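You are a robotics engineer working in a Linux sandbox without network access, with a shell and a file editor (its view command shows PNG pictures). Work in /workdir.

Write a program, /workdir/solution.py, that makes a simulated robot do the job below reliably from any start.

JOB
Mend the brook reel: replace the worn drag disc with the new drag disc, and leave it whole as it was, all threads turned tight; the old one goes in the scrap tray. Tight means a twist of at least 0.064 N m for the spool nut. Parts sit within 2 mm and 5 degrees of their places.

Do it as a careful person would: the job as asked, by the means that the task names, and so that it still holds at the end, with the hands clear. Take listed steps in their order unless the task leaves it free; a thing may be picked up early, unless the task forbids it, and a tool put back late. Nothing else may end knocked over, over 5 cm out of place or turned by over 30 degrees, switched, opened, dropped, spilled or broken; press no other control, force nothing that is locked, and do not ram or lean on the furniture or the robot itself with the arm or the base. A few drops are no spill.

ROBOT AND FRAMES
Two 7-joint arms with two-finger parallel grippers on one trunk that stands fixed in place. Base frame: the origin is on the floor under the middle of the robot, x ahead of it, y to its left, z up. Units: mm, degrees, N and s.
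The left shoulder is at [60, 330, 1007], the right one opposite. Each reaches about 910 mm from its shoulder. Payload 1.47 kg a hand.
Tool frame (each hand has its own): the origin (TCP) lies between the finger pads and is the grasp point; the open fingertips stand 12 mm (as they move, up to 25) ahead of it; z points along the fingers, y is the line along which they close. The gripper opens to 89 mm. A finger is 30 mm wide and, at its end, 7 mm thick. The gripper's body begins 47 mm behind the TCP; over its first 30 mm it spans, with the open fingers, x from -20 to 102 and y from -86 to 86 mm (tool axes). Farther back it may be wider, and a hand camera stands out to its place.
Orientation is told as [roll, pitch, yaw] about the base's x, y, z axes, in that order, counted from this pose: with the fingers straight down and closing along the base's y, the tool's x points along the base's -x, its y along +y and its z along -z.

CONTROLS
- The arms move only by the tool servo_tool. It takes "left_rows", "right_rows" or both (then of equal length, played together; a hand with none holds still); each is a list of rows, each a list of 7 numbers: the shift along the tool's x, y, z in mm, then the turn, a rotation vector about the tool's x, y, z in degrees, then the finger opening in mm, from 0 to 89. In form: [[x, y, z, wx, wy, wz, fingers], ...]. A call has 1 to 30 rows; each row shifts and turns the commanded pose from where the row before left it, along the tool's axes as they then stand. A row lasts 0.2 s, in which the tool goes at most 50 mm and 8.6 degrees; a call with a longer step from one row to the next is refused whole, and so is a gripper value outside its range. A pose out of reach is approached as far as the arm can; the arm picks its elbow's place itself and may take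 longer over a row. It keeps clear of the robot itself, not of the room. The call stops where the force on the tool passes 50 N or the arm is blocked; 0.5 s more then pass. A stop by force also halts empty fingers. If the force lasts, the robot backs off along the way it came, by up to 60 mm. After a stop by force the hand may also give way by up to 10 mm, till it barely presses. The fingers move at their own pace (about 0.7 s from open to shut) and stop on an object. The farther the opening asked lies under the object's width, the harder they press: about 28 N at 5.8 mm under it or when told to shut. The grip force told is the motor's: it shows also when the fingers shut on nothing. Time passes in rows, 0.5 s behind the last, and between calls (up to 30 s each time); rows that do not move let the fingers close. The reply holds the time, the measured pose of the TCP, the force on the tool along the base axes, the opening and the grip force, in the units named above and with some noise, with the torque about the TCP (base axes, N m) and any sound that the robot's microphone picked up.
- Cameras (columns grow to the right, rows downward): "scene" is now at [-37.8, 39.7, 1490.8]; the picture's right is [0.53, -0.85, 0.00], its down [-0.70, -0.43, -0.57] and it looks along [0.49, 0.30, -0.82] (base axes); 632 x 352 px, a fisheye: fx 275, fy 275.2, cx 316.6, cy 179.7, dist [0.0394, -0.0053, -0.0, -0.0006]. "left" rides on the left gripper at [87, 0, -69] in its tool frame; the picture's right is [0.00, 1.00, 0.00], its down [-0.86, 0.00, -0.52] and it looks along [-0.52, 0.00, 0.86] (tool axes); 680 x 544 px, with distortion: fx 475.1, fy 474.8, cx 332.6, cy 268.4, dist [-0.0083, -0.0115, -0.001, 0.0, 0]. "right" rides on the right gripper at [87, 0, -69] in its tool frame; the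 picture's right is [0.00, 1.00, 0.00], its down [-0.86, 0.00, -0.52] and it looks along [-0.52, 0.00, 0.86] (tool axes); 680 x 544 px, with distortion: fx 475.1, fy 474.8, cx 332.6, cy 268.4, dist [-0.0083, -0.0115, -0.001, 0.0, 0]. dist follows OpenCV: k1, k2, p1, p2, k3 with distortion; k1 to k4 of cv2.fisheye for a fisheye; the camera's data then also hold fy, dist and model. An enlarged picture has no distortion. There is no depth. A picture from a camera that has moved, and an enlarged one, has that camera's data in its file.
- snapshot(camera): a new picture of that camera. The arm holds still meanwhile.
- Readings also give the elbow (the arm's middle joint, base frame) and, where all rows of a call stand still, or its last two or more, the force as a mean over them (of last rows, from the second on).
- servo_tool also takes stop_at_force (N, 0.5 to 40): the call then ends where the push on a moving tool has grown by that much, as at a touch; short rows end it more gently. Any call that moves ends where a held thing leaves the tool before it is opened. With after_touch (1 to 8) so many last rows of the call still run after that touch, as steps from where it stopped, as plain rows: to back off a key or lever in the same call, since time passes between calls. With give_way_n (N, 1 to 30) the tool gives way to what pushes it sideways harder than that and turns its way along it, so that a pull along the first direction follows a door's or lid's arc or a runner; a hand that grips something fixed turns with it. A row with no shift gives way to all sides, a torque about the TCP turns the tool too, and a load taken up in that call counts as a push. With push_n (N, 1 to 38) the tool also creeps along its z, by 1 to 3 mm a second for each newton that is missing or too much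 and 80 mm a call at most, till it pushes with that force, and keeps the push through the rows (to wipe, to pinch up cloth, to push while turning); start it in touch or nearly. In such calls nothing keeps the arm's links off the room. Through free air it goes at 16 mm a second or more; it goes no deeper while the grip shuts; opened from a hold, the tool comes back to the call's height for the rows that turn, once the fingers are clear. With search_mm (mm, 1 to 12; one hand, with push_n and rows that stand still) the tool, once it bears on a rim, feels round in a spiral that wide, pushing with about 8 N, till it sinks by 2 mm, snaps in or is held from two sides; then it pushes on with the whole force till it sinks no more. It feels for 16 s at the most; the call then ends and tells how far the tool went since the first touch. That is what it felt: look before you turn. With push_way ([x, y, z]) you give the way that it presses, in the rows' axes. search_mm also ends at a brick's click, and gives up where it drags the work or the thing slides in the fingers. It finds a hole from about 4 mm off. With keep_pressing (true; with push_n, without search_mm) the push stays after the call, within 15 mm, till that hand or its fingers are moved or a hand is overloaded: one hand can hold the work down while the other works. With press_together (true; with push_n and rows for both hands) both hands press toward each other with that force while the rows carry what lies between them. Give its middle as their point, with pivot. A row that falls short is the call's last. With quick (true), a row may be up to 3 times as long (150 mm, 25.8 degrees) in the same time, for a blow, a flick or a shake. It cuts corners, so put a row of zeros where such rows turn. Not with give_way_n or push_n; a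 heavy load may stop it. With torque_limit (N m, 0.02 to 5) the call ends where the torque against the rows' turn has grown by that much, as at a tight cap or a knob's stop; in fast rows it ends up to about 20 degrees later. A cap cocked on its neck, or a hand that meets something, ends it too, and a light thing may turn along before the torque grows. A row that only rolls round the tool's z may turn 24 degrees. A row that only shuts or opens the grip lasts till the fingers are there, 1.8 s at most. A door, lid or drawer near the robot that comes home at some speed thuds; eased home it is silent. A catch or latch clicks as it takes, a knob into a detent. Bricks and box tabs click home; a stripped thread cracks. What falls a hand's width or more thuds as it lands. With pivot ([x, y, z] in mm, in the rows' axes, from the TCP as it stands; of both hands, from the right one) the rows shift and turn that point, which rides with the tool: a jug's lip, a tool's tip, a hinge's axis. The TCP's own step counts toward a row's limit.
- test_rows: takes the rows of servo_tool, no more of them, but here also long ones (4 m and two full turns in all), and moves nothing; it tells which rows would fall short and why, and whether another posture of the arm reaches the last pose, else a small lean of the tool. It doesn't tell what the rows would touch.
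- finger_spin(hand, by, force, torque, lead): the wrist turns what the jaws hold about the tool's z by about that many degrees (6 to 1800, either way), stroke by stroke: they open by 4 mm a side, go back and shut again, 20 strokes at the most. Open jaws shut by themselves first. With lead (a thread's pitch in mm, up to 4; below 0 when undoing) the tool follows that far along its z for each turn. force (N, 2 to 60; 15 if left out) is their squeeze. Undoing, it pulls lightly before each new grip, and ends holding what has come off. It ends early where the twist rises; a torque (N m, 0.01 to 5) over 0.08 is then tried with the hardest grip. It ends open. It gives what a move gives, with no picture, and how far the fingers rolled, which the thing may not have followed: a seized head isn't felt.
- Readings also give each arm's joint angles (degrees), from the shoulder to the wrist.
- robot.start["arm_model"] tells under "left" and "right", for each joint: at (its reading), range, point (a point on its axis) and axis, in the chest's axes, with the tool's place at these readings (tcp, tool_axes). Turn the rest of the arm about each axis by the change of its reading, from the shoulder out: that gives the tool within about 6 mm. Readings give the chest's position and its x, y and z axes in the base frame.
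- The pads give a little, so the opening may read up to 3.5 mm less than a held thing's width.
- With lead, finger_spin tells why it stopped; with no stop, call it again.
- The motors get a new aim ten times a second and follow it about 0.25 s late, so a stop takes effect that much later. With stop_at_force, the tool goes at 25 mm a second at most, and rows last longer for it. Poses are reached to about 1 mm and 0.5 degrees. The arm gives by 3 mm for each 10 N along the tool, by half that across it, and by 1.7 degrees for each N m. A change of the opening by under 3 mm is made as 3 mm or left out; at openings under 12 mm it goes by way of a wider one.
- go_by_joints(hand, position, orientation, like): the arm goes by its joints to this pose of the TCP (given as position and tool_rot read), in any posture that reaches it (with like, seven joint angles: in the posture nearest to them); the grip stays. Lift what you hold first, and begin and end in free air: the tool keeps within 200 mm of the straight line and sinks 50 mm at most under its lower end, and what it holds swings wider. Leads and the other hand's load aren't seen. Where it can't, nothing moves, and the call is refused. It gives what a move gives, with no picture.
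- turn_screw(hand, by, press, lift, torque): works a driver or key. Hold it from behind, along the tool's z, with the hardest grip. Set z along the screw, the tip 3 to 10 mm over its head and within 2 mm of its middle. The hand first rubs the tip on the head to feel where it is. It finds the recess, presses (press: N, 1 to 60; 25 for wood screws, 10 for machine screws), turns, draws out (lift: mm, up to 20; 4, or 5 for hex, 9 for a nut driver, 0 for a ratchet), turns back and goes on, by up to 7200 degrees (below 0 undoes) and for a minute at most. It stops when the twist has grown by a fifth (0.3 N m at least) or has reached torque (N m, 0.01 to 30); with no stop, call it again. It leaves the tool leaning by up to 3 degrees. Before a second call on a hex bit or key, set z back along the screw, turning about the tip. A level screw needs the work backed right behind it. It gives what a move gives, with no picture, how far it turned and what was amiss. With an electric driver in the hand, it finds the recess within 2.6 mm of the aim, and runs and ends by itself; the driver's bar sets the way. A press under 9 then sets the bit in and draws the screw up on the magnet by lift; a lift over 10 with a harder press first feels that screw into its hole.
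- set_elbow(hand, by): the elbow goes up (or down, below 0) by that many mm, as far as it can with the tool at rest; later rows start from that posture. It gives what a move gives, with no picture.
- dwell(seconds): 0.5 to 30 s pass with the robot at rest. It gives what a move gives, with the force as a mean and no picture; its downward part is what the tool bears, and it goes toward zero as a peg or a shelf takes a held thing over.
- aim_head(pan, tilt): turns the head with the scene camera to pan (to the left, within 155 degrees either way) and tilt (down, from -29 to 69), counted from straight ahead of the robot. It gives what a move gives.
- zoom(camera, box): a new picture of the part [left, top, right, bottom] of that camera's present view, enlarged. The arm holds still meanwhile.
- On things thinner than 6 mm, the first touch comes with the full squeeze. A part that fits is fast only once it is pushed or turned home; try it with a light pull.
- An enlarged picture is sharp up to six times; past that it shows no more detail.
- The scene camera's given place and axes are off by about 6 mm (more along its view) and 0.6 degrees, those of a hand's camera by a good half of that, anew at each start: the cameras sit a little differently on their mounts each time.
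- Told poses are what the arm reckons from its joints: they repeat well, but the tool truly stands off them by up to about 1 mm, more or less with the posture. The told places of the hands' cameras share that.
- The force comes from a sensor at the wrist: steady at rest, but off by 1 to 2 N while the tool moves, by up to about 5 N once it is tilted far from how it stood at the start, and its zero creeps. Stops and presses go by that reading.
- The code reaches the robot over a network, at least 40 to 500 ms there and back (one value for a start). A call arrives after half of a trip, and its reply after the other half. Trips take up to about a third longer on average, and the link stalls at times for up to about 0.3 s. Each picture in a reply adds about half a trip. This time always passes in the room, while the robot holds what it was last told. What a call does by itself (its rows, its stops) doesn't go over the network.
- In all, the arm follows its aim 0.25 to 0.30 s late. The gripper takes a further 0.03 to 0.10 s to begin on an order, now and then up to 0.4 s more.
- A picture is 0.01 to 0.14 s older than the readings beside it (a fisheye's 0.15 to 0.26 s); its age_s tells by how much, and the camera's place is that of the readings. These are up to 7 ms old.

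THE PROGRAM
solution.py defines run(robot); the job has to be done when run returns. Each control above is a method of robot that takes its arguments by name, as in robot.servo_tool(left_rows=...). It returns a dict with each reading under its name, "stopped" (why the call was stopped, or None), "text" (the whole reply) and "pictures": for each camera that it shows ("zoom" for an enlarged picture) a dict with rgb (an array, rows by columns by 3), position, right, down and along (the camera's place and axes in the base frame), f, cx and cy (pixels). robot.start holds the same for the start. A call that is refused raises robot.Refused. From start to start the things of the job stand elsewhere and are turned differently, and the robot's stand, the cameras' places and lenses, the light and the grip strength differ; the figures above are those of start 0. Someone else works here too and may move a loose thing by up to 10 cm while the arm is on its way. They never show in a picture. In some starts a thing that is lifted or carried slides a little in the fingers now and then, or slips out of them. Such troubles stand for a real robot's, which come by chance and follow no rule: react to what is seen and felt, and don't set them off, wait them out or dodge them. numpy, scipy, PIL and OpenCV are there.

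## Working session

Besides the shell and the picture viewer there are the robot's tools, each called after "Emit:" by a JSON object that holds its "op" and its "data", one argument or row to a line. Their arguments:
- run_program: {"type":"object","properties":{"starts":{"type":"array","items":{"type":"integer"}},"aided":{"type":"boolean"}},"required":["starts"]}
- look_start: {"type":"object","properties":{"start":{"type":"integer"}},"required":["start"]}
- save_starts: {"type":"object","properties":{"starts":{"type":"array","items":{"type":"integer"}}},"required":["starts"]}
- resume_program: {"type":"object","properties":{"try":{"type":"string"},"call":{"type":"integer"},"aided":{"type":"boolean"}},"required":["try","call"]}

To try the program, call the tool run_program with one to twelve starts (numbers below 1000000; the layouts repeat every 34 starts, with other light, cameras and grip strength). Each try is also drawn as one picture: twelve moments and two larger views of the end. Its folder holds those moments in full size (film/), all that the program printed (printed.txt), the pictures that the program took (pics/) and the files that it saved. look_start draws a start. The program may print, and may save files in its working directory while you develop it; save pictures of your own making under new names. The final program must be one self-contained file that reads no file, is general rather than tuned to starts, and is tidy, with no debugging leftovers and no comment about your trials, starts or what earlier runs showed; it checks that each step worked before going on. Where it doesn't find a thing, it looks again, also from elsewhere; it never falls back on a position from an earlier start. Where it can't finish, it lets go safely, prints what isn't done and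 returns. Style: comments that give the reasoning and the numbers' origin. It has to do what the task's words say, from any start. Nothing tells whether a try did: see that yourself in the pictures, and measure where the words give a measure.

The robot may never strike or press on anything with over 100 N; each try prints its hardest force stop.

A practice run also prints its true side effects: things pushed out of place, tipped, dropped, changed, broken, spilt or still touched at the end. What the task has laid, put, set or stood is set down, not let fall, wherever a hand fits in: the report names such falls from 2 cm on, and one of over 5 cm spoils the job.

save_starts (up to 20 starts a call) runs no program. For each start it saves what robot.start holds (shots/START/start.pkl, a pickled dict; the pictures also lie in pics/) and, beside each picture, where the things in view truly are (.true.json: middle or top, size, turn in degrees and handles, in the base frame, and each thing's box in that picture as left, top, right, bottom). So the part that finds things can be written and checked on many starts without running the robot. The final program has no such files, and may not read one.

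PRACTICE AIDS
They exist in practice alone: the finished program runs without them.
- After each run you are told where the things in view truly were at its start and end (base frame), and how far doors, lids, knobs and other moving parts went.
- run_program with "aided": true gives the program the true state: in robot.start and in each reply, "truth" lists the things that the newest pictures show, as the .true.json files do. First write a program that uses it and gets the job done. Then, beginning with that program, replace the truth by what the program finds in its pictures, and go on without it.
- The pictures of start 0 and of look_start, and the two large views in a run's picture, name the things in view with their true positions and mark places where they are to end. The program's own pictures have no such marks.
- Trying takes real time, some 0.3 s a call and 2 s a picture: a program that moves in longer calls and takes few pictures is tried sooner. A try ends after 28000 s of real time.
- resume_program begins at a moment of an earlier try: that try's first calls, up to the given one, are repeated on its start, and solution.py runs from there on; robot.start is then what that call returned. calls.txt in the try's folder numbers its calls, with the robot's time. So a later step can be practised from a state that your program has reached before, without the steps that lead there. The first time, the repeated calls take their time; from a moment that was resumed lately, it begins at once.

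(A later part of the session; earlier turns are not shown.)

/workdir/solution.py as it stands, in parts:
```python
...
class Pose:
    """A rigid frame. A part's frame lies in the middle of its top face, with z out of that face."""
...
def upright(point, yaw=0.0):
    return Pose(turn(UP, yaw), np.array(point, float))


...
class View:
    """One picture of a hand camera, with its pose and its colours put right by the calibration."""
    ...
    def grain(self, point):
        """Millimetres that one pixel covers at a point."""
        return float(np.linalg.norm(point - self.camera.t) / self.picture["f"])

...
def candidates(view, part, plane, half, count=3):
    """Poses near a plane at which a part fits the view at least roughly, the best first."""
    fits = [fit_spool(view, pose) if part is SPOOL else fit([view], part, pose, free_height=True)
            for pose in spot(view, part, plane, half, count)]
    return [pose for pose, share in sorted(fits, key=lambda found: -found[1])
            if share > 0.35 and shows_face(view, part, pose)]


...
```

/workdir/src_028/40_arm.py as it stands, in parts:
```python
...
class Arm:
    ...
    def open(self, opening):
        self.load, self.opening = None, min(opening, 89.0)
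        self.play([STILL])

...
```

View /workdir/dev/m60.png

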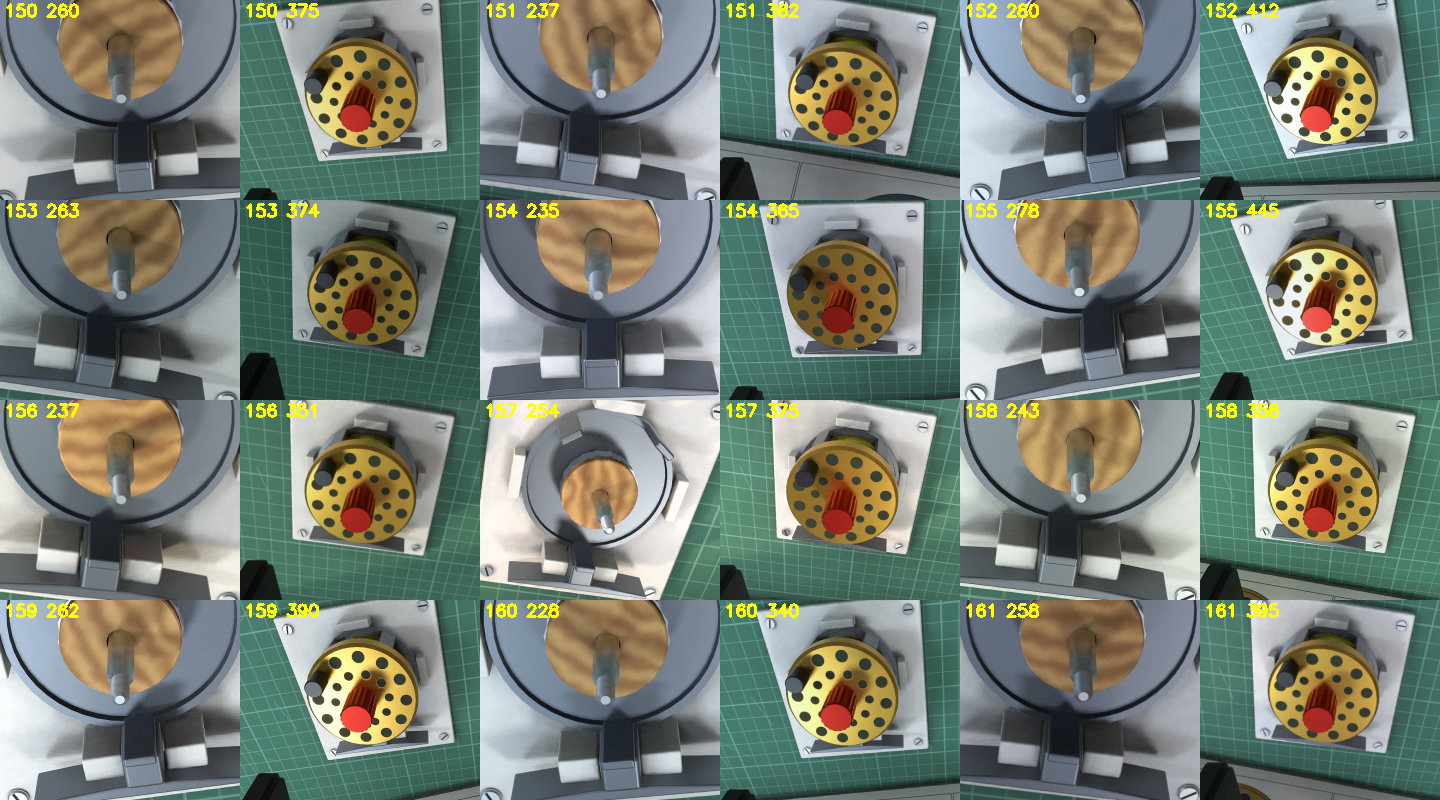

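```bash
cd /workdir && cat > dev/t61.py <<'E'
import sys, glob, os
import numpy as np, cv2
from PIL import Image
def strip(s,lo,hi,n=8):
    fs=[f for f in sorted(glob.glob(f'runs/030_start{s}/pics/*.png')) if lo<=int(os.path.basename(f)[:3])<=hi and 'scene' not in f][:n]
    out=[]
    for f in fs:
        im=cv2.resize(np.array(Image.open(f).convert('RGB')),(200,160),interpolation=cv2.INTER_AREA)
        cv2.putText(im,f'{s} {os.path.basename(f)[:-4]}',(3,14),0,0.45,(255,255,0),1); out.append(im)
    out+= [np.zeros((160,200,3),np.uint8)]*(n-len(out))
    return np.hstack(out)
rows=[strip(152,48,80),strip(152,236,262),strip(155,190,222),strip(155,350,400)]
Image.fromarray(np.vstack(rows)).save('dev/m61.png')
E
python3 dev/t61.py
```

```text
(no output)
```

```bash
cd /workdir && for s in 152 155; do ls runs/030_start$s/pics | grep png | sed 's/.png//' | tr '\n' ' '; echo; done; python3 dev/t56.py runs/030_start155 runs/030_start161 runs/030_start159 2>&1 | tail -20; cat dev/t56.py
```

```text
000_left 000_right 000_scene 005_left 007_zoom 009_zoom 012_zoom 014_zoom 017_zoom 019_zoom 022_zoom 024_zoom 038_zoom 040_zoom 045_left 047_left 050_left 052_left 055_left 060_zoom 064_zoom 068_right 078_zoom 080_right 083_zoom 085_zoom 087_right 095_zoom 108_zoom 111_zoom 113_zoom 115_zoom 117_left 184_zoom 194_zoom 196_zoom 198_zoom 201_zoom 203_left 210_zoom 218_zoom 220_zoom 222_zoom 224_zoom 226_left 243_zoom 245_zoom 247_left 249_zoom 251_zoom 253_zoom 260_zoom 263_zoom 272_zoom 274_zoom 276_zoom 278_zoom 280_zoom 287_zoom 290_zoom 299_zoom 301_zoom 313_zoom 316_zoom 318_zoom 320_zoom 322_zoom 328_zoom 331_zoom 405_zoom 408_zoom 410_zoom 412_zoom 
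000_left 000_right 000_scene 005_left 007_zoom 010_zoom 012_zoom 014_zoom 017_zoom 019_zoom 022_zoom 024_zoom 038_zoom 040_zoom 045_left 047_left 053_zoom 057_zoom 061_right 069_zoom 084_zoom 086_zoom 088_zoom 090_zoom 093_left 162_zoom 172_zoom 174_zoom 176_zoom 178_zoom 180_left 187_zoom 197_zoom 199_zoom 201_zoom 203_zoom 206_left 208_left 223_zoom 225_zoom 227_left 230_zoom 232_zoom 234_zoom 239_zoom 244_zoom 247_zoom 249_zoom 257_zoom 260_zoom 269_zoom 271_zoom 273_zoom 276_zoom 278_zoom 283_zoom 286_zoom 296_zoom 298_zoom 300_zoom 302_zoom 304_zoom 312_zoom 315_zoom 400_zoom 402_zoom 404_zoom 406_zoom 439_zoom 441_zoom 443_zoom 445_zoom 
runs/030_start155 
runs/030_start161 
runs/030_start159 
exec(open('/workdir/dev/V.py').read())
for run in sys.argv[1:]:
    fs=runpics(run);out=[]
    y=None
    for k,f in fs.items():
        if 'zoom' not in f: continue
        v=View(load(f),I);c=midpoint(v,766)
        if y is None: y=c[1]
        if abs(c[0]-710)>12 or abs(c[1]-y)>12 or not (k<27 or k>len(fs)*0+250): continue
        if v.grain(c)*544<70: continue
        cs=candidates(v,SPOOL,upright((710,y,766)),15,1)
        if cs: out.append('%d:%.1f'%(k,cs[0].yaw))
    print(run,' '.join(out))
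```

```bash
cd /workdir && cat > dev/t61.py <<'E'
import sys, glob, os, json
import numpy as np, cv2
from PIL import Image
sys.path.insert(0,'/workdir')
import solution as S
def load(f):
    d=json.load(open(f[:-4]+'.json')); d['rgb']=np.array(Image.open(f).convert('RGB')); return d
def strip(s,ks,n=7):
    out=[]
    for k in ks:
        f=glob.glob(f'runs/030_start{s}/pics/{k:03d}_*.png')[0]
        im=cv2.resize(np.array(Image.open(f).convert('RGB')),(220,176),interpolation=cv2.INTER_AREA)
        cv2.putText(im,f'{s} {os.path.basename(f)[:-4]}',(3,14),0,0.45,(255,255,0),1); out.append(im)
    out+= [np.zeros((176,220,3),np.uint8)]*(n-len(out))
    return np.hstack(out)
rows=[strip(152,[64,68,78,80,83,85,95]),strip(152,[287,290,299,301,313,316,318]),strip(155,[232,234,239,244,247,249,257]),strip(155,[7,24,400,402,406,439,445])]
Image.fromarray(np.vstack(rows)).save('dev/m61.png')
for s in range(150,162):
    y={150:95,151:-55,152:45,153:-55,154:145,155:45,156:-55,157:-55,158:-55,159:45,160:95,161:-55}[s]
    out=[]
    for f in sorted(glob.glob(f'runs/030_start{s}/pics/*_zoom.png')):
        k=int(os.path.basename(f)[:3])
        if not(k<9 or k>330): continue
        v=S.View(load(f),S.Pose(np.eye(3),np.zeros(3)))
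        if v.grain(np.array([710,y,766.]))*544<70: continue
        c=S.candidates(v,S.SPOOL,S.upright((710,y,766.)),15,1)
        if c: out.append('%d:%.0f'%(k,c[0].yaw))
    print(s,' '.join(out))
E
python3 dev/t61.py
```

```text
150 373:-130 375:-129
151 7:-130 360:-131 362:-131
152 7:-130 410:-130 412:-130
153 372:-132 374:-131
154 7:-130 363:-133 365:-133
155 7:-129 404:-125 406:-125 443:-129 445:-129
156 349:-133 351:-133
157 7:-130 369:-134 373:-134 375:-134
158 356:-131 358:-131
159 387:-130 390:-130
160 8:-130 338:-130 340:-130
161 7:-130 393:-131 395:-131
```

View /workdir/dev/m61.png

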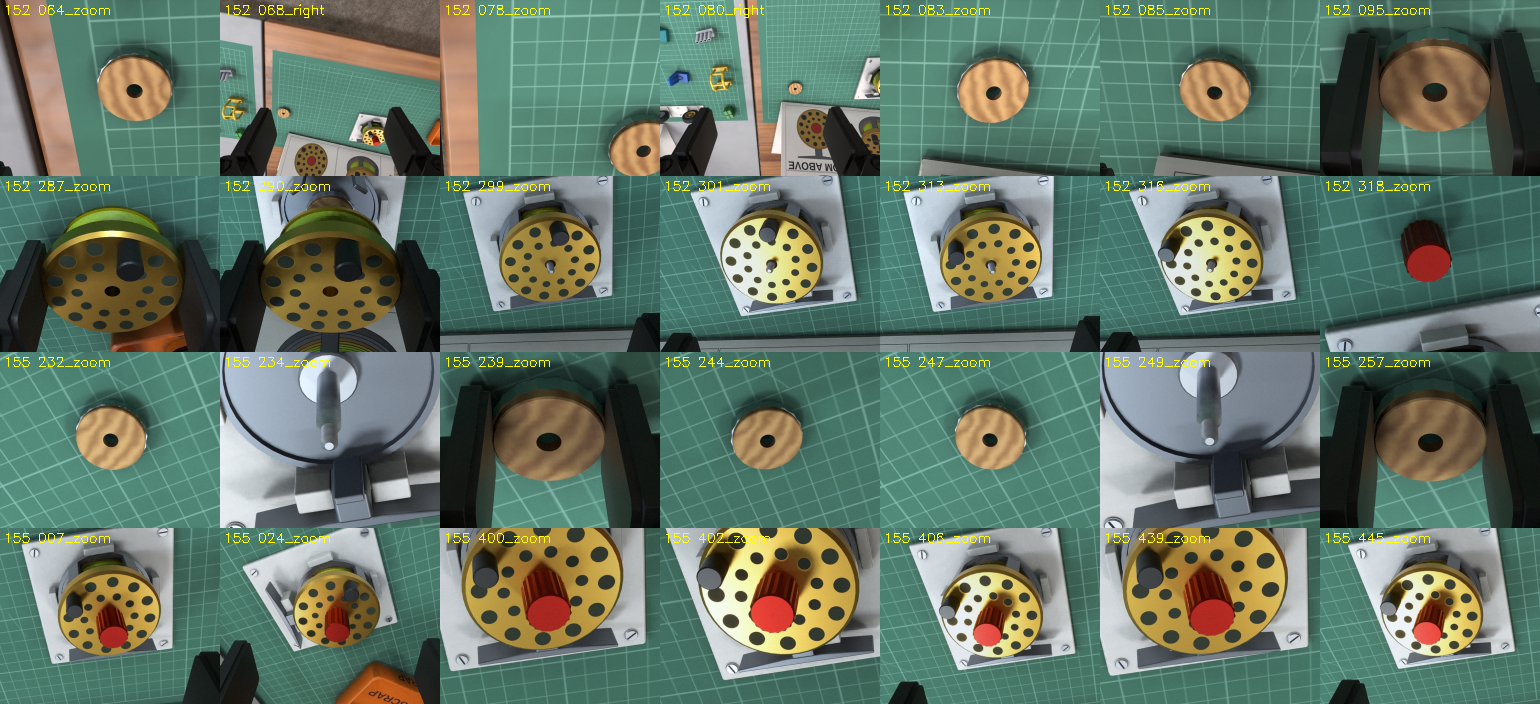

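Emit:
{"op": "run_program", "data": {
  "starts": [162,163,164,165,166,167,168,169,170,171,172]
}}

```text
start 162: the program ran to its end; ended at 561 s after 324 calls; force stops 0; side effects: none; picture: runs/031_start162/film.png
truly, at the start (base frame, mm): new drag disc middle [754.0, 229.0, 734.0], turned -19.0 degrees; reel spool middle [710.0, 145.0, 759.0], turned -130.0 degrees; spool nut middle [710.0, 145.0, 775.0], turned -90.0 degrees; scrap tray top [625.0, -6.0, 734.0], turned -75.0 degrees; exhaust header middle [616.0, -205.0, 745.0], turned -80.0 degrees; scrap tray middle [625.0, -6.0, 741.0], turned -75.0 degrees
truly, at the end (base frame, mm): new drag disc middle [710.0, 145.0, 746.0], turned -21.0 degrees; reel spool middle [710.0, 146.0, 759.0], turned -129.0 degrees; spool nut middle [710.0, 146.0, 775.0], turned 179.0 degrees; worn drag disc middle [627.0, -2.0, 738.0], turned -104.0 degrees; scrap tray top [625.0, -6.0, 734.0], turned -75.0 degrees; small wing middle [608.0, -370.0, 738.0], turned -95.0 degrees; wind deflector middle [615.0, -284.0, 739.0], turned -104.0 degrees; exhaust header middle [616.0, -205.0, 745.0], turned -80.0 degrees; racing seat middle [700.0, -275.0, 747.0], turned -100.0 degrees; fuel tank middle [700.0, -360.0, 737.0], turned -82.0 degrees; paste tub middle [610.0, 540.0, 746.0], turned -78.0 degrees; roll cage middle [700.0, -190.0, 753.0], turned -85.0 degrees; leader packet middle [700.0, 534.0, 744.0], turned -98.0 degrees; reel frame middle [716.0, 145.0, 754.0], turned -91.0 degrees; thin wheel middle [795.0, -349.0, 751.0], turned -90.0 degrees; thin wheel middle [795.0, -277.0, 751.0], turned -90.0 degrees
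The reel is mended.

start 163: the program ran to its end; ended at 487 s after 319 calls; force stops 0; side effects: none; picture: runs/031_start163/film.png
truly, at the start (base frame, mm): new drag disc middle [642.0, 40.0, 734.0], turned 135.0 degrees; reel spool middle [710.0, 145.0, 759.0], turned -130.0 degrees; spool nut middle [710.0, 145.0, 775.0], turned -90.0 degrees; scrap tray top [643.0, 313.0, 734.0], turned -105.0 degrees; exhaust header middle [616.0, -205.0, 745.0], turned -80.0 degrees; scrap tray middle [643.0, 313.0, 741.0], turned -105.0 degrees
truly, at the end (base frame, mm): new drag disc middle [711.0, 145.0, 746.0], turned 147.0 degrees; reel spool middle [711.0, 146.0, 759.0], turned -129.0 degrees; spool nut middle [711.0, 146.0, 775.0], turned 174.0 degrees; worn drag disc middle [643.0, 316.0, 738.0], turned -74.0 degrees; scrap tray top [643.0, 313.0, 734.0], turned -105.0 degrees; small wing middle [608.0, -370.0, 738.0], turned -95.0 degrees; wind deflector middle [615.0, -284.0, 739.0], turned -104.0 degrees; scrap tray middle [643.0, 313.0, 741.0], turned -105.0 degrees; exhaust header middle [616.0, -205.0, 745.0], turned -80.0 degrees; racing seat middle [700.0, -275.0, 747.0], turned -100.0 degrees; fuel tank middle [700.0, -360.0, 737.0], turned -82.0 degrees; paste tub middle [610.0, 540.0, 746.0], turned -78.0 degrees; roll cage middle [700.0, -190.0, 753.0], turned -85.0 degrees; leader packet middle [700.0, 534.0, 744.0], turned -98.0 degrees; reel frame middle [717.0, 145.0, 754.0], turned -92.0 degrees; thin wheel middle [795.0, -349.0, 751.0], turned -90.0 degrees
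Trying again: the fingers met something over the spool.
The reel is mended.

start 164: the program ran to its end; ended at 541 s after 343 calls; force stops 0; side effects: none; picture: runs/031_start164/film.png
truly, at the start (base frame, mm): new drag disc middle [714.0, -214.0, 734.0], turned -114.0 degrees; reel spool middle [710.0, -55.0, 759.0], turned -130.0 degrees; spool nut middle [710.0, -55.0, 775.0], turned -90.0 degrees; scrap tray top [699.0, 193.0, 734.0], turned -124.0 degrees; paste tub middle [610.0, 340.0, 746.0], turned -78.0 degrees; scrap tray middle [699.0, 193.0, 741.0], turned -124.0 degrees; exhaust header middle [616.0, -405.0, 745.0], turned -80.0 degrees; leader packet middle [700.0, 334.0, 744.0], turned -98.0 degrees; reel frame middle [716.0, -55.0, 754.0], turned -90.0 degrees
truly, at the end (base frame, mm): reel spool middle [710.0, -55.0, 759.0], turned -133.0 degrees; spool nut middle [710.0, -55.0, 775.0], turned 83.0 degrees; worn drag disc middle [700.0, 195.0, 738.0], turned -64.0 degrees; scrap tray top [699.0, 192.0, 734.0], turned -124.0 degrees; paste tub middle [610.0, 340.0, 746.0], turned -78.0 degrees; exhaust header middle [616.0, -405.0, 745.0], turned -80.0 degrees; wind deflector middle [615.0, -484.0, 739.0], turned -104.0 degrees; leader packet middle [700.0, 334.0, 744.0], turned -98.0 degrees; roll cage middle [700.0, -390.0, 753.0], turned -85.0 degrees; brown carton back bottom flap middle [604.0, 540.0, 741.0], turned to 0.0 degrees (shut 90.0, open 0.0); scrap tray middle [699.0, 192.0, 741.0], turned -124.0 degrees; racing seat middle [700.0, -475.0, 747.0], turned -100.0 degrees; small wing middle [608.0, -570.0, 738.0], turned -95.0 degrees; brown carton right wall middle [685.0, 510.0, 734.0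], turned to 2.0 degrees (shut 90.0, open 0.0); brown carton back wall middle [685.0, 540.0, 741.0], turned to 178.0 degrees (shut 90.0, open 0.0); fuel tank middle [700.0, -560.0, 737.0], turned -82.0 degrees
truly, parts that move: brown carton right bottom flap turns from 90 (shut) to 0 (open) degrees: -0 at the start, -0 to -0 on the way, -0 at the end; brown carton back bottom flap turns from 90 (shut) to 0 (open) degrees: 0 at the start, 0 to 0 on the way, 0 at the end; brown carton right wall turns from 90 (shut) to 0 (open) degrees: 2 at the start, 2 to 2 on the way, 2 at the end; brown carton back wall turns from 90 (shut) to 0 (open) degrees: 178 at the start, 178 to 178 on the way, 178 at the end; brown carton right top flap turns from 90 (shut) to 0 (open) degrees: -0 at the start, -0 to -0 on the way, -0 at the end; brown carton back top flap turns from 90 (shut) to 0 (open) degrees: 0 at the start, 0 to 0 on the way, 0 at the end
The reel is mended.

start 165: the program ran to its end; ended at 588 s after 329 calls; force stops 0; side effects: none; picture: runs/031_start165/film.png
truly, at the start (base frame, mm): new drag disc middle [706.0, -131.0, 734.0], turned -11.0 degrees; reel spool middle [710.0, 45.0, 759.0], turned -130.0 degrees; scrap tray top [647.0, 158.0, 734.0], turned -93.0 degrees; scrap tray middle [647.0, 158.0, 741.0], turned -93.0 degrees; exhaust header middle [616.0, -305.0, 745.0], turned -80.0 degrees; paste tub middle [610.0, 440.0, 746.0], turned -78.0 degrees; roll cage middle [700.0, -290.0, 753.0], turned -85.0 degrees; wind deflector middle [615.0, -384.0, 739.0], turned -104.0 degrees; leader packet middle [700.0, 434.0, 744.0], turned -98.0 degrees; reel frame middle [716.0, 45.0, 754.0], turned -90.0 degrees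; racing seat middle [700.0, -375.0, 747.0], turned -100.0 degrees
truly, at the end (base frame, mm): reel spool middle [710.0, 45.0, 759.0], turned -128.0 degrees; spool nut middle [711.0, 45.0, 775.0], turned 169.0 degrees; worn drag disc middle [649.0, 160.0, 738.0], turned -90.0 degrees; scrap tray top [647.0, 158.0, 734.0], turned -93.0 degrees; exhaust header middle [616.0, -305.0, 745.0], turned -80.0 degrees; wind deflector middle [615.0, -384.0, 739.0], turned -104.0 degrees; paste tub middle [610.0, 440.0, 746.0], turned -78.0 degrees; small wing middle [608.0, -470.0, 738.0], turned -95.0 degrees; roll cage middle [700.0, -290.0, 753.0], turned -85.0 degrees; racing seat middle [700.0, -375.0, 747.0], turned -100.0 degrees; leader packet middle [700.0, 434.0, 744.0], turned -98.0 degrees; scrap tray middle [647.0, 158.0, 741.0], turned -93.0 degrees; fuel tank middle [700.0, -460.0, 737.0], turned -82.0 degrees; thin wheel middle [795.0, -377.0, 751.0], turned -90.0 degrees; parachute pack middle [795.0, -290.0, 739.0], turned -75.0 degrees; brown carton back bottom flap middle [604.0, 640.0, 741.0], turned to 0.0 degrees (shut 90.0, open 0.0)
truly, parts that move: brown carton right bottom flap turns from 90 (shut) to 0 (open) degrees: -0 at the start, -0 to -0 on the way, -0 at the end; brown carton back bottom flap turns from 90 (shut) to 0 (open) degrees: 0 at the start, 0 to 0 on the way, 0 at the end; brown carton right wall turns from 90 (shut) to 0 (open) degrees: 2 at the start, 2 to 2 on the way, 2 at the end
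The reel is mended.

start 166: the program ran to its end; ended at 512 s after 313 calls; force stops 0; side effects: none; picture: runs/031_start166/film.png
truly, at the start (base frame, mm): new drag disc middle [648.0, -157.0, 734.0], turned 152.0 degrees; reel spool middle [710.0, -55.0, 759.0], turned -130.0 degrees; scrap tray top [597.0, 96.0, 734.0], turned -68.0 degrees; scrap tray middle [597.0, 96.0, 741.0], turned -68.0 degrees; exhaust header middle [616.0, -405.0, 745.0], turned -80.0 degrees; roll cage middle [700.0, -390.0, 753.0], turned -85.0 degrees; reel frame middle [716.0, -55.0, 754.0], turned -90.0 degrees; paste tub middle [610.0, 340.0, 746.0], turned -78.0 degrees; wind deflector middle [615.0, -484.0, 739.0], turned -104.0 degrees; racing seat middle [700.0, -475.0, 747.0], turned -100.0 degrees; leader packet middle [700.0, 334.0, 744.0], turned -98.0 degrees; parachute pack middle [795.0, -390.0, 739.0], turned -75.0 degrees; small wing middle [608.0, -570.0, 738.0], turned -95.0 degrees
truly, at the end (base frame, mm): new drag disc middle [711.0, -55.0, 746.0], turned 149.0 degrees; reel spool middle [711.0, -55.0, 759.0], turned -129.0 degrees; spool nut middle [711.0, -55.0, 775.0], turned 80.0 degrees; worn drag disc middle [598.0, 98.0, 738.0], turned -66.0 degrees; scrap tray top [597.0, 96.0, 734.0], turned -68.0 degrees; paste tub middle [610.0, 340.0, 746.0], turned -78.0 degrees; exhaust header middle [616.0, -405.0, 745.0], turned -80.0 degrees; wind deflector middle [615.0, -484.0, 739.0], turned -104.0 degrees; leader packet middle [700.0, 334.0, 744.0], turned -98.0 degrees; roll cage middle [700.0, -390.0, 753.0], turned -85.0 degrees; brown carton back bottom flap middle [604.0, 540.0, 741.0], turned to 0.0 degrees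 (shut 90.0, open 0.0); scrap tray middle [597.0, 96.0, 741.0], turned -68.0 degrees; racing seat middle [700.0, -475.0, 747.0], turned -100.0 degrees; small wing middle [608.0, -570.0, 738.0], turned -95.0 degrees; brown carton back wall middle [685.0, 540.0, 741.0], turned to 178.0 degrees (shut 90.0, open 0.0); fuel tank middle [700.0, -560.0, 737.0], turned -82.0 degrees
truly, parts that move: brown carton right bottom flap turns from 90 (shut) to 0 (open) degrees: -0 at the start, -0 to -0 on the way, -0 at the end; brown carton back bottom flap turns from 90 (shut) to 0 (open) degrees: 0 at the start, 0 to 0 on the way, 0 at the end; brown carton right wall turns from 90 (shut) to 0 (open) degrees: 2 at the start, 2 to 2 on the way, 2 at the end; brown carton back wall turns from 90 (shut) to 0 (open) degrees: 178 at the start, 178 to 178 on the way, 178 at the end
The reel is mended.

start 167: the program ran to its end; ended at 593 s after 320 calls; force stops 0; side effects: none; picture: runs/031_start167/film.png
truly, at the start (base frame, mm): new drag disc middle [705.0, -155.0, 734.0], turned -166.0 degrees; reel spool middle [710.0, 45.0, 759.0], turned -130.0 degrees; spool nut middle [710.0, 45.0, 775.0], turned -90.0 degrees; scrap tray top [727.0, 202.0, 734.0], turned -72.0 degrees; exhaust header middle [616.0, -305.0, 745.0], turned -80.0 degrees; roll cage middle [700.0, -290.0, 753.0], turned -85.0 degrees; wind deflector middle [615.0, -384.0, 739.0], turned -104.0 degrees; paste tub middle [610.0, 440.0, 746.0], turned -78.0 degrees; reel frame middle [716.0, 45.0, 754.0], turned -90.0 degrees
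truly, at the end (base frame, mm): reel spool middle [710.0, 45.0, 759.0], turned -130.0 degrees; spool nut middle [710.0, 45.0, 775.0], turned -180.0 degrees; worn drag disc middle [730.0, 204.0, 738.0], turned -84.0 degrees; scrap tray top [727.0, 202.0, 734.0], turned -72.0 degrees; exhaust header middle [616.0, -305.0, 745.0], turned -80.0 degrees; wind deflector middle [615.0, -384.0, 739.0], turned -104.0 degrees; paste tub middle [610.0, 440.0, 746.0], turned -78.0 degrees; small wing middle [608.0, -470.0, 738.0], turned -95.0 degrees; roll cage middle [700.0, -290.0, 753.0], turned -85.0 degrees; racing seat middle [700.0, -375.0, 747.0], turned -100.0 degrees; leader packet middle [700.0, 434.0, 744.0], turned -98.0 degrees; fuel tank middle [700.0, -460.0, 737.0], turned -82.0 degrees; scrap tray middle [727.0, 202.0, 741.0], turned -72.0 degrees; thin wheel middle [795.0, -377.0, 751.0], turned -90.0 degrees; parachute pack middle [795.0, -290.0, 739.0], turned -75.0 degrees; brown carton back bottom flap middle [604.0, 640.0, 741.0], turned to 0.0 degrees (shut 90.0, open 0.0)
truly, parts that move: brown carton right bottom flap turns from 90 (shut) to 0 (open) degrees: -0 at the start, -0 to -0 on the way, -0 at the end; brown carton back bottom flap turns from 90 (shut) to 0 (open) degrees: 0 at the start, 0 to 0 on the way, 0 at the end; brown carton right wall turns from 90 (shut) to 0 (open) degrees: 2 at the start, 2 to 2 on the way, 2 at the end
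The reel is mended.

start 168: the program ran to its end; ended at 541 s after 339 calls; force stops 0; side effects: none; picture: runs/031_start168/film.png
truly, at the start (base frame, mm): new drag disc middle [749.0, 0.0, 734.0], turned 133.0 degrees; reel spool middle [710.0, 95.0, 759.0], turned -130.0 degrees; spool nut middle [710.0, 95.0, 775.0], turned -90.0 degrees; scrap tray top [629.0, 318.0, 734.0], turned -83.0 degrees; scrap tray middle [629.0, 318.0, 741.0], turned -83.0 degrees; exhaust header middle [616.0, -255.0, 745.0], turned -80.0 degrees
truly, at the end (base frame, mm): reel spool middle [710.0, 95.0, 759.0], turned -129.0 degrees; spool nut middle [710.0, 96.0, 775.0], turned 154.0 degrees; worn drag disc middle [630.0, 322.0, 738.0], turned -74.0 degrees; scrap tray top [629.0, 318.0, 734.0], turned -83.0 degrees; wind deflector middle [615.0, -334.0, 739.0], turned -104.0 degrees; exhaust header middle [616.0, -255.0, 745.0], turned -80.0 degrees; scrap tray middle [629.0, 318.0, 741.0], turned -83.0 degrees; small wing middle [608.0, -420.0, 738.0], turned -95.0 degrees; paste tub middle [610.0, 490.0, 746.0], turned -78.0 degrees; racing seat middle [700.0, -325.0, 747.0], turned -100.0 degrees; roll cage middle [700.0, -240.0, 753.0], turned -85.0 degrees; fuel tank middle [700.0, -410.0, 737.0], turned -82.0 degrees; leader packet middle [700.0, 484.0, 744.0], turned -98.0 degrees; thin wheel middle [795.0, -327.0, 751.0], turned -90.0 degrees; thin wheel middle [795.0, -399.0, 751.0], turned -90.0 degrees; parachute pack middle [795.0, -240.0, 739.0], turned -75.0 degrees
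truly, parts that move: brown carton right bottom flap turns from 90 (shut) to 0 (open) degrees: -0 at the start, -0 to -0 on the way, -0 at the end; brown carton right wall turns from 90 (shut) to 0 (open) degrees: 2 at the start, 2 to 2 on the way, 2 at the end; brown carton back bottom flap turns from 90 (shut) to 0 (open) degrees: 0 at the start, 0 to 0 on the way, 0 at the end
Trying again: the spool nut is not in the fingers.
The reel is mended.

start 169: the program ran to its end; ended at 924 s after 520 calls; force stops 0; side effects: none; picture: runs/031_start169/film.png
truly, at the start (base frame, mm): new drag disc middle [604.0, -104.0, 734.0], turned -21.0 degrees; reel spool middle [710.0, -155.0, 759.0], turned -130.0 degrees; spool nut middle [710.0, -155.0, 775.0], turned -90.0 degrees; scrap tray top [652.0, 61.0, 734.0], turned -107.0 degrees; paste tub middle [610.0, 240.0, 746.0], turned -78.0 degrees; scrap tray middle [652.0, 61.0, 741.0], turned -107.0 degrees; exhaust header middle [616.0, -505.0, 745.0], turned -80.0 degrees; leader packet middle [700.0, 234.0, 744.0], turned -98.0 degrees; roll cage middle [700.0, -490.0, 753.0], turned -85.0 degrees; wind deflector middle [615.0, -584.0, 739.0], turned -104.0 degrees; brown carton right bottom flap middle [608.0, 410.0, 734.0], turned to -0.0 degrees (shut 90.0, open 0.0); reel frame middle [716.0, -155.0, 754.0], turned -90.0 degrees; brown carton back bottom flap middle [604.0, 440.0, 741.0], turned to 0.0 degrees (shut 90.0, open 0.0)
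truly, at the end (base frame, mm): new drag disc middle [710.0, -155.0, 746.0], turned -94.0 degrees; reel spool middle [710.0, -155.0, 759.0], turned -128.0 degrees; spool nut middle [710.0, -155.0, 775.0], turned 76.0 degrees; worn drag disc middle [654.0, 62.0, 738.0], turned -70.0 degrees; scrap tray top [653.0, 61.0, 734.0], turned -107.0 degrees; paste tub middle [610.0, 240.0, 746.0], turned -78.0 degrees; brown carton back bottom flap middle [604.0, 440.0, 741.0], turned to 0.0 degrees (shut 90.0, open 0.0); exhaust header middle [616.0, -505.0, 745.0], turned -80.0 degrees; brown carton back wall middle [685.0, 440.0, 741.0], turned to 178.0 degrees (shut 90.0, open 0.0); leader packet middle [700.0, 234.0, 744.0], turned -98.0 degrees; roll cage middle [700.0, -490.0, 753.0], turned -85.0 degrees; brown carton front bottom flap middle [604.0, 580.0, 732.0], turned to 0.0 degrees (shut 90.0, open 0.0); wind deflector middle [615.0, -584.0, 739.0], turned -104.0 degrees; reel frame middle [716.0, -155.0, 754.0], turned -91.0 degrees; brown carton left bottom flap middle [608.0, 610.0, 738.0], turned to 0.0 degrees (shut 90.0, open 0.0); brown carton back top flap middle [766.0, 440.0, 741.0], turned to 0.0 degrees (shut 90.0, open 0.0)
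truly, parts that move: brown carton right bottom flap turns from 90 (shut) to 0 (open) degrees: -0 at the start, -0 to -0 on the way, -0 at the end; brown carton back bottom flap turns from 90 (shut) to 0 (open) degrees: 0 at the start, 0 to 0 on the way, 0 at the end; brown carton right wall turns from 90 (shut) to 0 (open) degrees: 2 at the start, 2 to 2 on the way, 2 at the end; brown carton back wall turns from 90 (shut) to 0 (open) degrees: 178 at the start, 178 to 178 on the way, 178 at the end; brown carton front bottom flap turns from 90 (shut) to 0 (open) degrees: 0 at the start, 0 to 0 on the way, 0 at the end; brown carton left bottom flap turns from 90 (shut) to 0 (open) degrees: 0 at the start, 0 to 0 on the way, 0 at the end; brown carton back top flap turns from 90 (shut) to 0 (open) degrees: 0 at the start, 0 to 0 on the way, 0 at the end
Trying again: the spool is not in the fingers.
Trying again: the spool is not in the fingers.
The reel is mended.

start 170: the program ran to its end; ended at 577 s after 357 calls; force stops 0; side effects: none; picture: runs/031_start170/film.png
truly, at the start (base frame, mm): new drag disc middle [662.0, -185.0, 734.0], turned 69.0 degrees; reel spool middle [710.0, -55.0, 759.0], turned -130.0 degrees; spool nut middle [710.0, -55.0, 775.0], turned -90.0 degrees; scrap tray top [649.0, 141.0, 734.0], turned -73.0 degrees; scrap tray middle [649.0, 141.0, 741.0], turned -73.0 degrees; paste tub middle [610.0, 340.0, 746.0], turned -78.0 degrees; leader packet middle [700.0, 334.0, 744.0], turned -98.0 degrees; exhaust header middle [616.0, -405.0, 745.0], turned -80.0 degrees; reel frame middle [716.0, -55.0, 754.0], turned -90.0 degrees
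truly, at the end (base frame, mm): reel spool middle [710.0, -54.0, 759.0], turned -129.0 degrees; spool nut middle [710.0, -55.0, 775.0], turned 79.0 degrees; worn drag disc middle [651.0, 143.0, 738.0], turned -71.0 degrees; scrap tray top [649.0, 141.0, 734.0], turned -73.0 degrees; paste tub middle [610.0, 340.0, 746.0], turned -78.0 degrees; exhaust header middle [616.0, -405.0, 745.0], turned -80.0 degrees; wind deflector middle [615.0, -484.0, 739.0], turned -104.0 degrees; leader packet middle [700.0, 334.0, 744.0], turned -98.0 degrees; roll cage middle [700.0, -390.0, 753.0], turned -85.0 degrees; brown carton back bottom flap middle [604.0, 540.0, 741.0], turned to 0.0 degrees (shut 90.0, open 0.0); scrap tray middle [649.0, 141.0, 741.0], turned -73.0 degrees; racing seat middle [700.0, -475.0, 747.0], turned -100.0 degrees; small wing middle [608.0, -570.0, 738.0], turned -95.0 degrees; brown carton back wall middle [685.0, 540.0, 741.0], turned to 178.0 degrees (shut 90.0, open 0.0); fuel tank middle [700.0, -560.0, 737.0], turned -82.0 degrees; nymph case middle [800.0, 338.0, 743.0], turned -84.0 degrees
truly, parts that move: brown carton right bottom flap turns from 90 (shut) to 0 (open) degrees: -0 at the start, -0 to -0 on the way, -0 at the end; brown carton back bottom flap turns from 90 (shut) to 0 (open) degrees: 0 at the start, 0 to 0 on the way, 0 at the end; brown carton right wall turns from 90 (shut) to 0 (open) degrees: 2 at the start, 2 to 2 on the way, 2 at the end; brown carton back wall turns from 90 (shut) to 0 (open) degrees: 178 at the start, 178 to 178 on the way, 178 at the end; brown carton right top flap turns from 90 (shut) to 0 (open) degrees: -0 at the start, -0 to -0 on the way, -0 at the end
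The reel is mended.

start 171: the program ran to its end; ended at 577 s after 340 calls; force stops 0; side effects: none; picture: runs/031_start171/film.png
truly, at the start (base frame, mm): new drag disc middle [637.0, -114.0, 734.0], turned 142.0 degrees; reel spool middle [710.0, 45.0, 759.0], turned -130.0 degrees; spool nut middle [710.0, 45.0, 775.0], turned -90.0 degrees; scrap tray top [733.0, 200.0, 734.0], turned -91.0 degrees; exhaust header middle [616.0, -305.0, 745.0], turned -80.0 degrees; roll cage middle [700.0, -290.0, 753.0], turned -85.0 degrees; wind deflector middle [615.0, -384.0, 739.0], turned -104.0 degrees; reel frame middle [716.0, 45.0, 754.0], turned -90.0 degrees; racing seat middle [700.0, -375.0, 747.0], turned -100.0 degrees; scrap tray middle [733.0, 200.0, 741.0], turned -91.0 degrees
truly, at the end (base frame, mm): reel spool middle [709.0, 46.0, 759.0], turned -128.0 degrees; spool nut middle [710.0, 45.0, 775.0], turned 179.0 degrees; worn drag disc middle [734.0, 202.0, 738.0], turned -87.0 degrees; scrap tray top [733.0, 200.0, 734.0], turned -91.0 degrees; exhaust header middle [616.0, -305.0, 745.0], turned -80.0 degrees; wind deflector middle [615.0, -384.0, 739.0], turned -104.0 degrees; paste tub middle [610.0, 440.0, 746.0], turned -78.0 degrees; small wing middle [608.0, -470.0, 738.0], turned -95.0 degrees; roll cage middle [700.0, -290.0, 753.0], turned -85.0 degrees; racing seat middle [700.0, -375.0, 747.0], turned -100.0 degrees; leader packet middle [700.0, 434.0, 744.0], turned -98.0 degrees; fuel tank middle [700.0, -460.0, 737.0], turned -82.0 degrees; scrap tray middle [733.0, 200.0, 741.0], turned -91.0 degrees; thin wheel middle [795.0, -377.0, 751.0], turned -90.0 degrees; parachute pack middle [795.0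, -290.0, 739.0], turned -75.0 degrees; brown carton back bottom flap middle [604.0, 640.0, 741.0], turned to 0.0 degrees (shut 90.0, open 0.0)
truly, parts that move: brown carton right bottom flap turns from 90 (shut) to 0 (open) degrees: -0 at the start, -0 to -0 on the way, -0 at the end; brown carton back bottom flap turns from 90 (shut) to 0 (open) degrees: 0 at the start, 0 to 0 on the way, 0 at the end; brown carton right wall turns from 90 (shut) to 0 (open) degrees: 2 at the start, 2 to 2 on the way, 2 at the end
Trying again: the new drag disc is not in the fingers.
The reel is mended.

start 172: the program ran to its end; ended at 594 s after 360 calls; force stops 0; side effects: none; picture: runs/031_start172/film.png
truly, at the start (base frame, mm): new drag disc middle [638.0, -170.0, 734.0], turned -137.0 degrees; reel spool middle [710.0, 45.0, 759.0], turned -130.0 degrees; scrap tray top [607.0, 247.0, 734.0], turned -123.0 degrees; scrap tray middle [607.0, 247.0, 741.0], turned -123.0 degrees; exhaust header middle [616.0, -305.0, 745.0], turned -80.0 degrees; paste tub middle [610.0, 440.0, 746.0], turned -78.0 degrees; roll cage middle [700.0, -290.0, 753.0], turned -85.0 degrees; wind deflector middle [615.0, -384.0, 739.0], turned -104.0 degrees; reel frame middle [716.0, 45.0, 754.0], turned -90.0 degrees; leader packet middle [700.0, 434.0, 744.0], turned -98.0 degrees; small wing middle [608.0, -470.0, 738.0], turned -95.0 degrees
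truly, at the end (base frame, mm): new drag disc middle [710.0, 45.0, 746.0], turned -102.0 degrees; reel spool middle [710.0, 45.0, 759.0], turned -128.0 degrees; spool nut middle [710.0, 45.0, 775.0], turned -170.0 degrees; worn drag disc middle [610.0, 248.0, 738.0], turned -82.0 degrees; scrap tray top [607.0, 247.0, 734.0], turned -123.0 degrees; exhaust header middle [616.0, -305.0, 745.0], turned -80.0 degrees; wind deflector middle [615.0, -384.0, 739.0], turned -104.0 degrees; scrap tray middle [607.0, 247.0, 741.0], turned -123.0 degrees; paste tub middle [610.0, 440.0, 746.0], turned -78.0 degrees; small wing middle [608.0, -470.0, 738.0], turned -95.0 degrees; roll cage middle [700.0, -290.0, 753.0], turned -85.0 degrees; racing seat middle [700.0, -375.0, 747.0], turned -100.0 degrees; leader packet middle [700.0, 434.0, 744.0], turned -98.0 degrees; fuel tank middle [700.0, -460.0, 737.0], turned -82.0 degrees; thin wheel middle [795.0, -377.0, 751.0], turned -90.0 degrees; parachute pack middle [795.0, -290.0, 739.0], turned -75.0 degrees
truly, parts that move: brown carton right bottom flap turns from 90 (shut) to 0 (open) degrees: -0 at the start, -0 to -0 on the way, -0 at the end; brown carton back bottom flap turns from 90 (shut) to 0 (open) degrees: 0 at the start, 0 to 0 on the way, 0 at the end; brown carton right wall turns from 90 (shut) to 0 (open) degrees: 2 at the start, 2 to 2 on the way, 2 at the end
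The reel is mended.
```

```bash
cd /workdir && cat > dev/t62.py <<'E'
import sys, glob, os
import numpy as np, cv2
from PIL import Image
run,lo,hi,outf=sys.argv[1],int(sys.argv[2]),int(sys.argv[3]),sys.argv[4]
fs=[f for f in sorted(glob.glob(f'runs/{run}/pics/*.png')) if lo<=int(os.path.basename(f)[:3])<=hi and 'scene' not in f]
out=[]
for f in fs:
    im=cv2.resize(np.array(Image.open(f).convert('RGB')),(150,120),interpolation=cv2.INTER_AREA)
    cv2.putText(im,os.path.basename(f)[:3],(3,14),0,0.5,(255,255,0),2); out.append(im)
out+=[np.zeros((120,150,3),np.uint8)]*(-len(out)%10)
Image.fromarray(np.vstack([np.hstack(out[i:i+10]) for i in range(0,len(out),10)])).save(outf)
E
python3 dev/t62.py 031_start169 130 999 dev/m62.png; python3 dev/t62.py 031_start163 130 300 dev/m63.png
```

```text
(no output)
```

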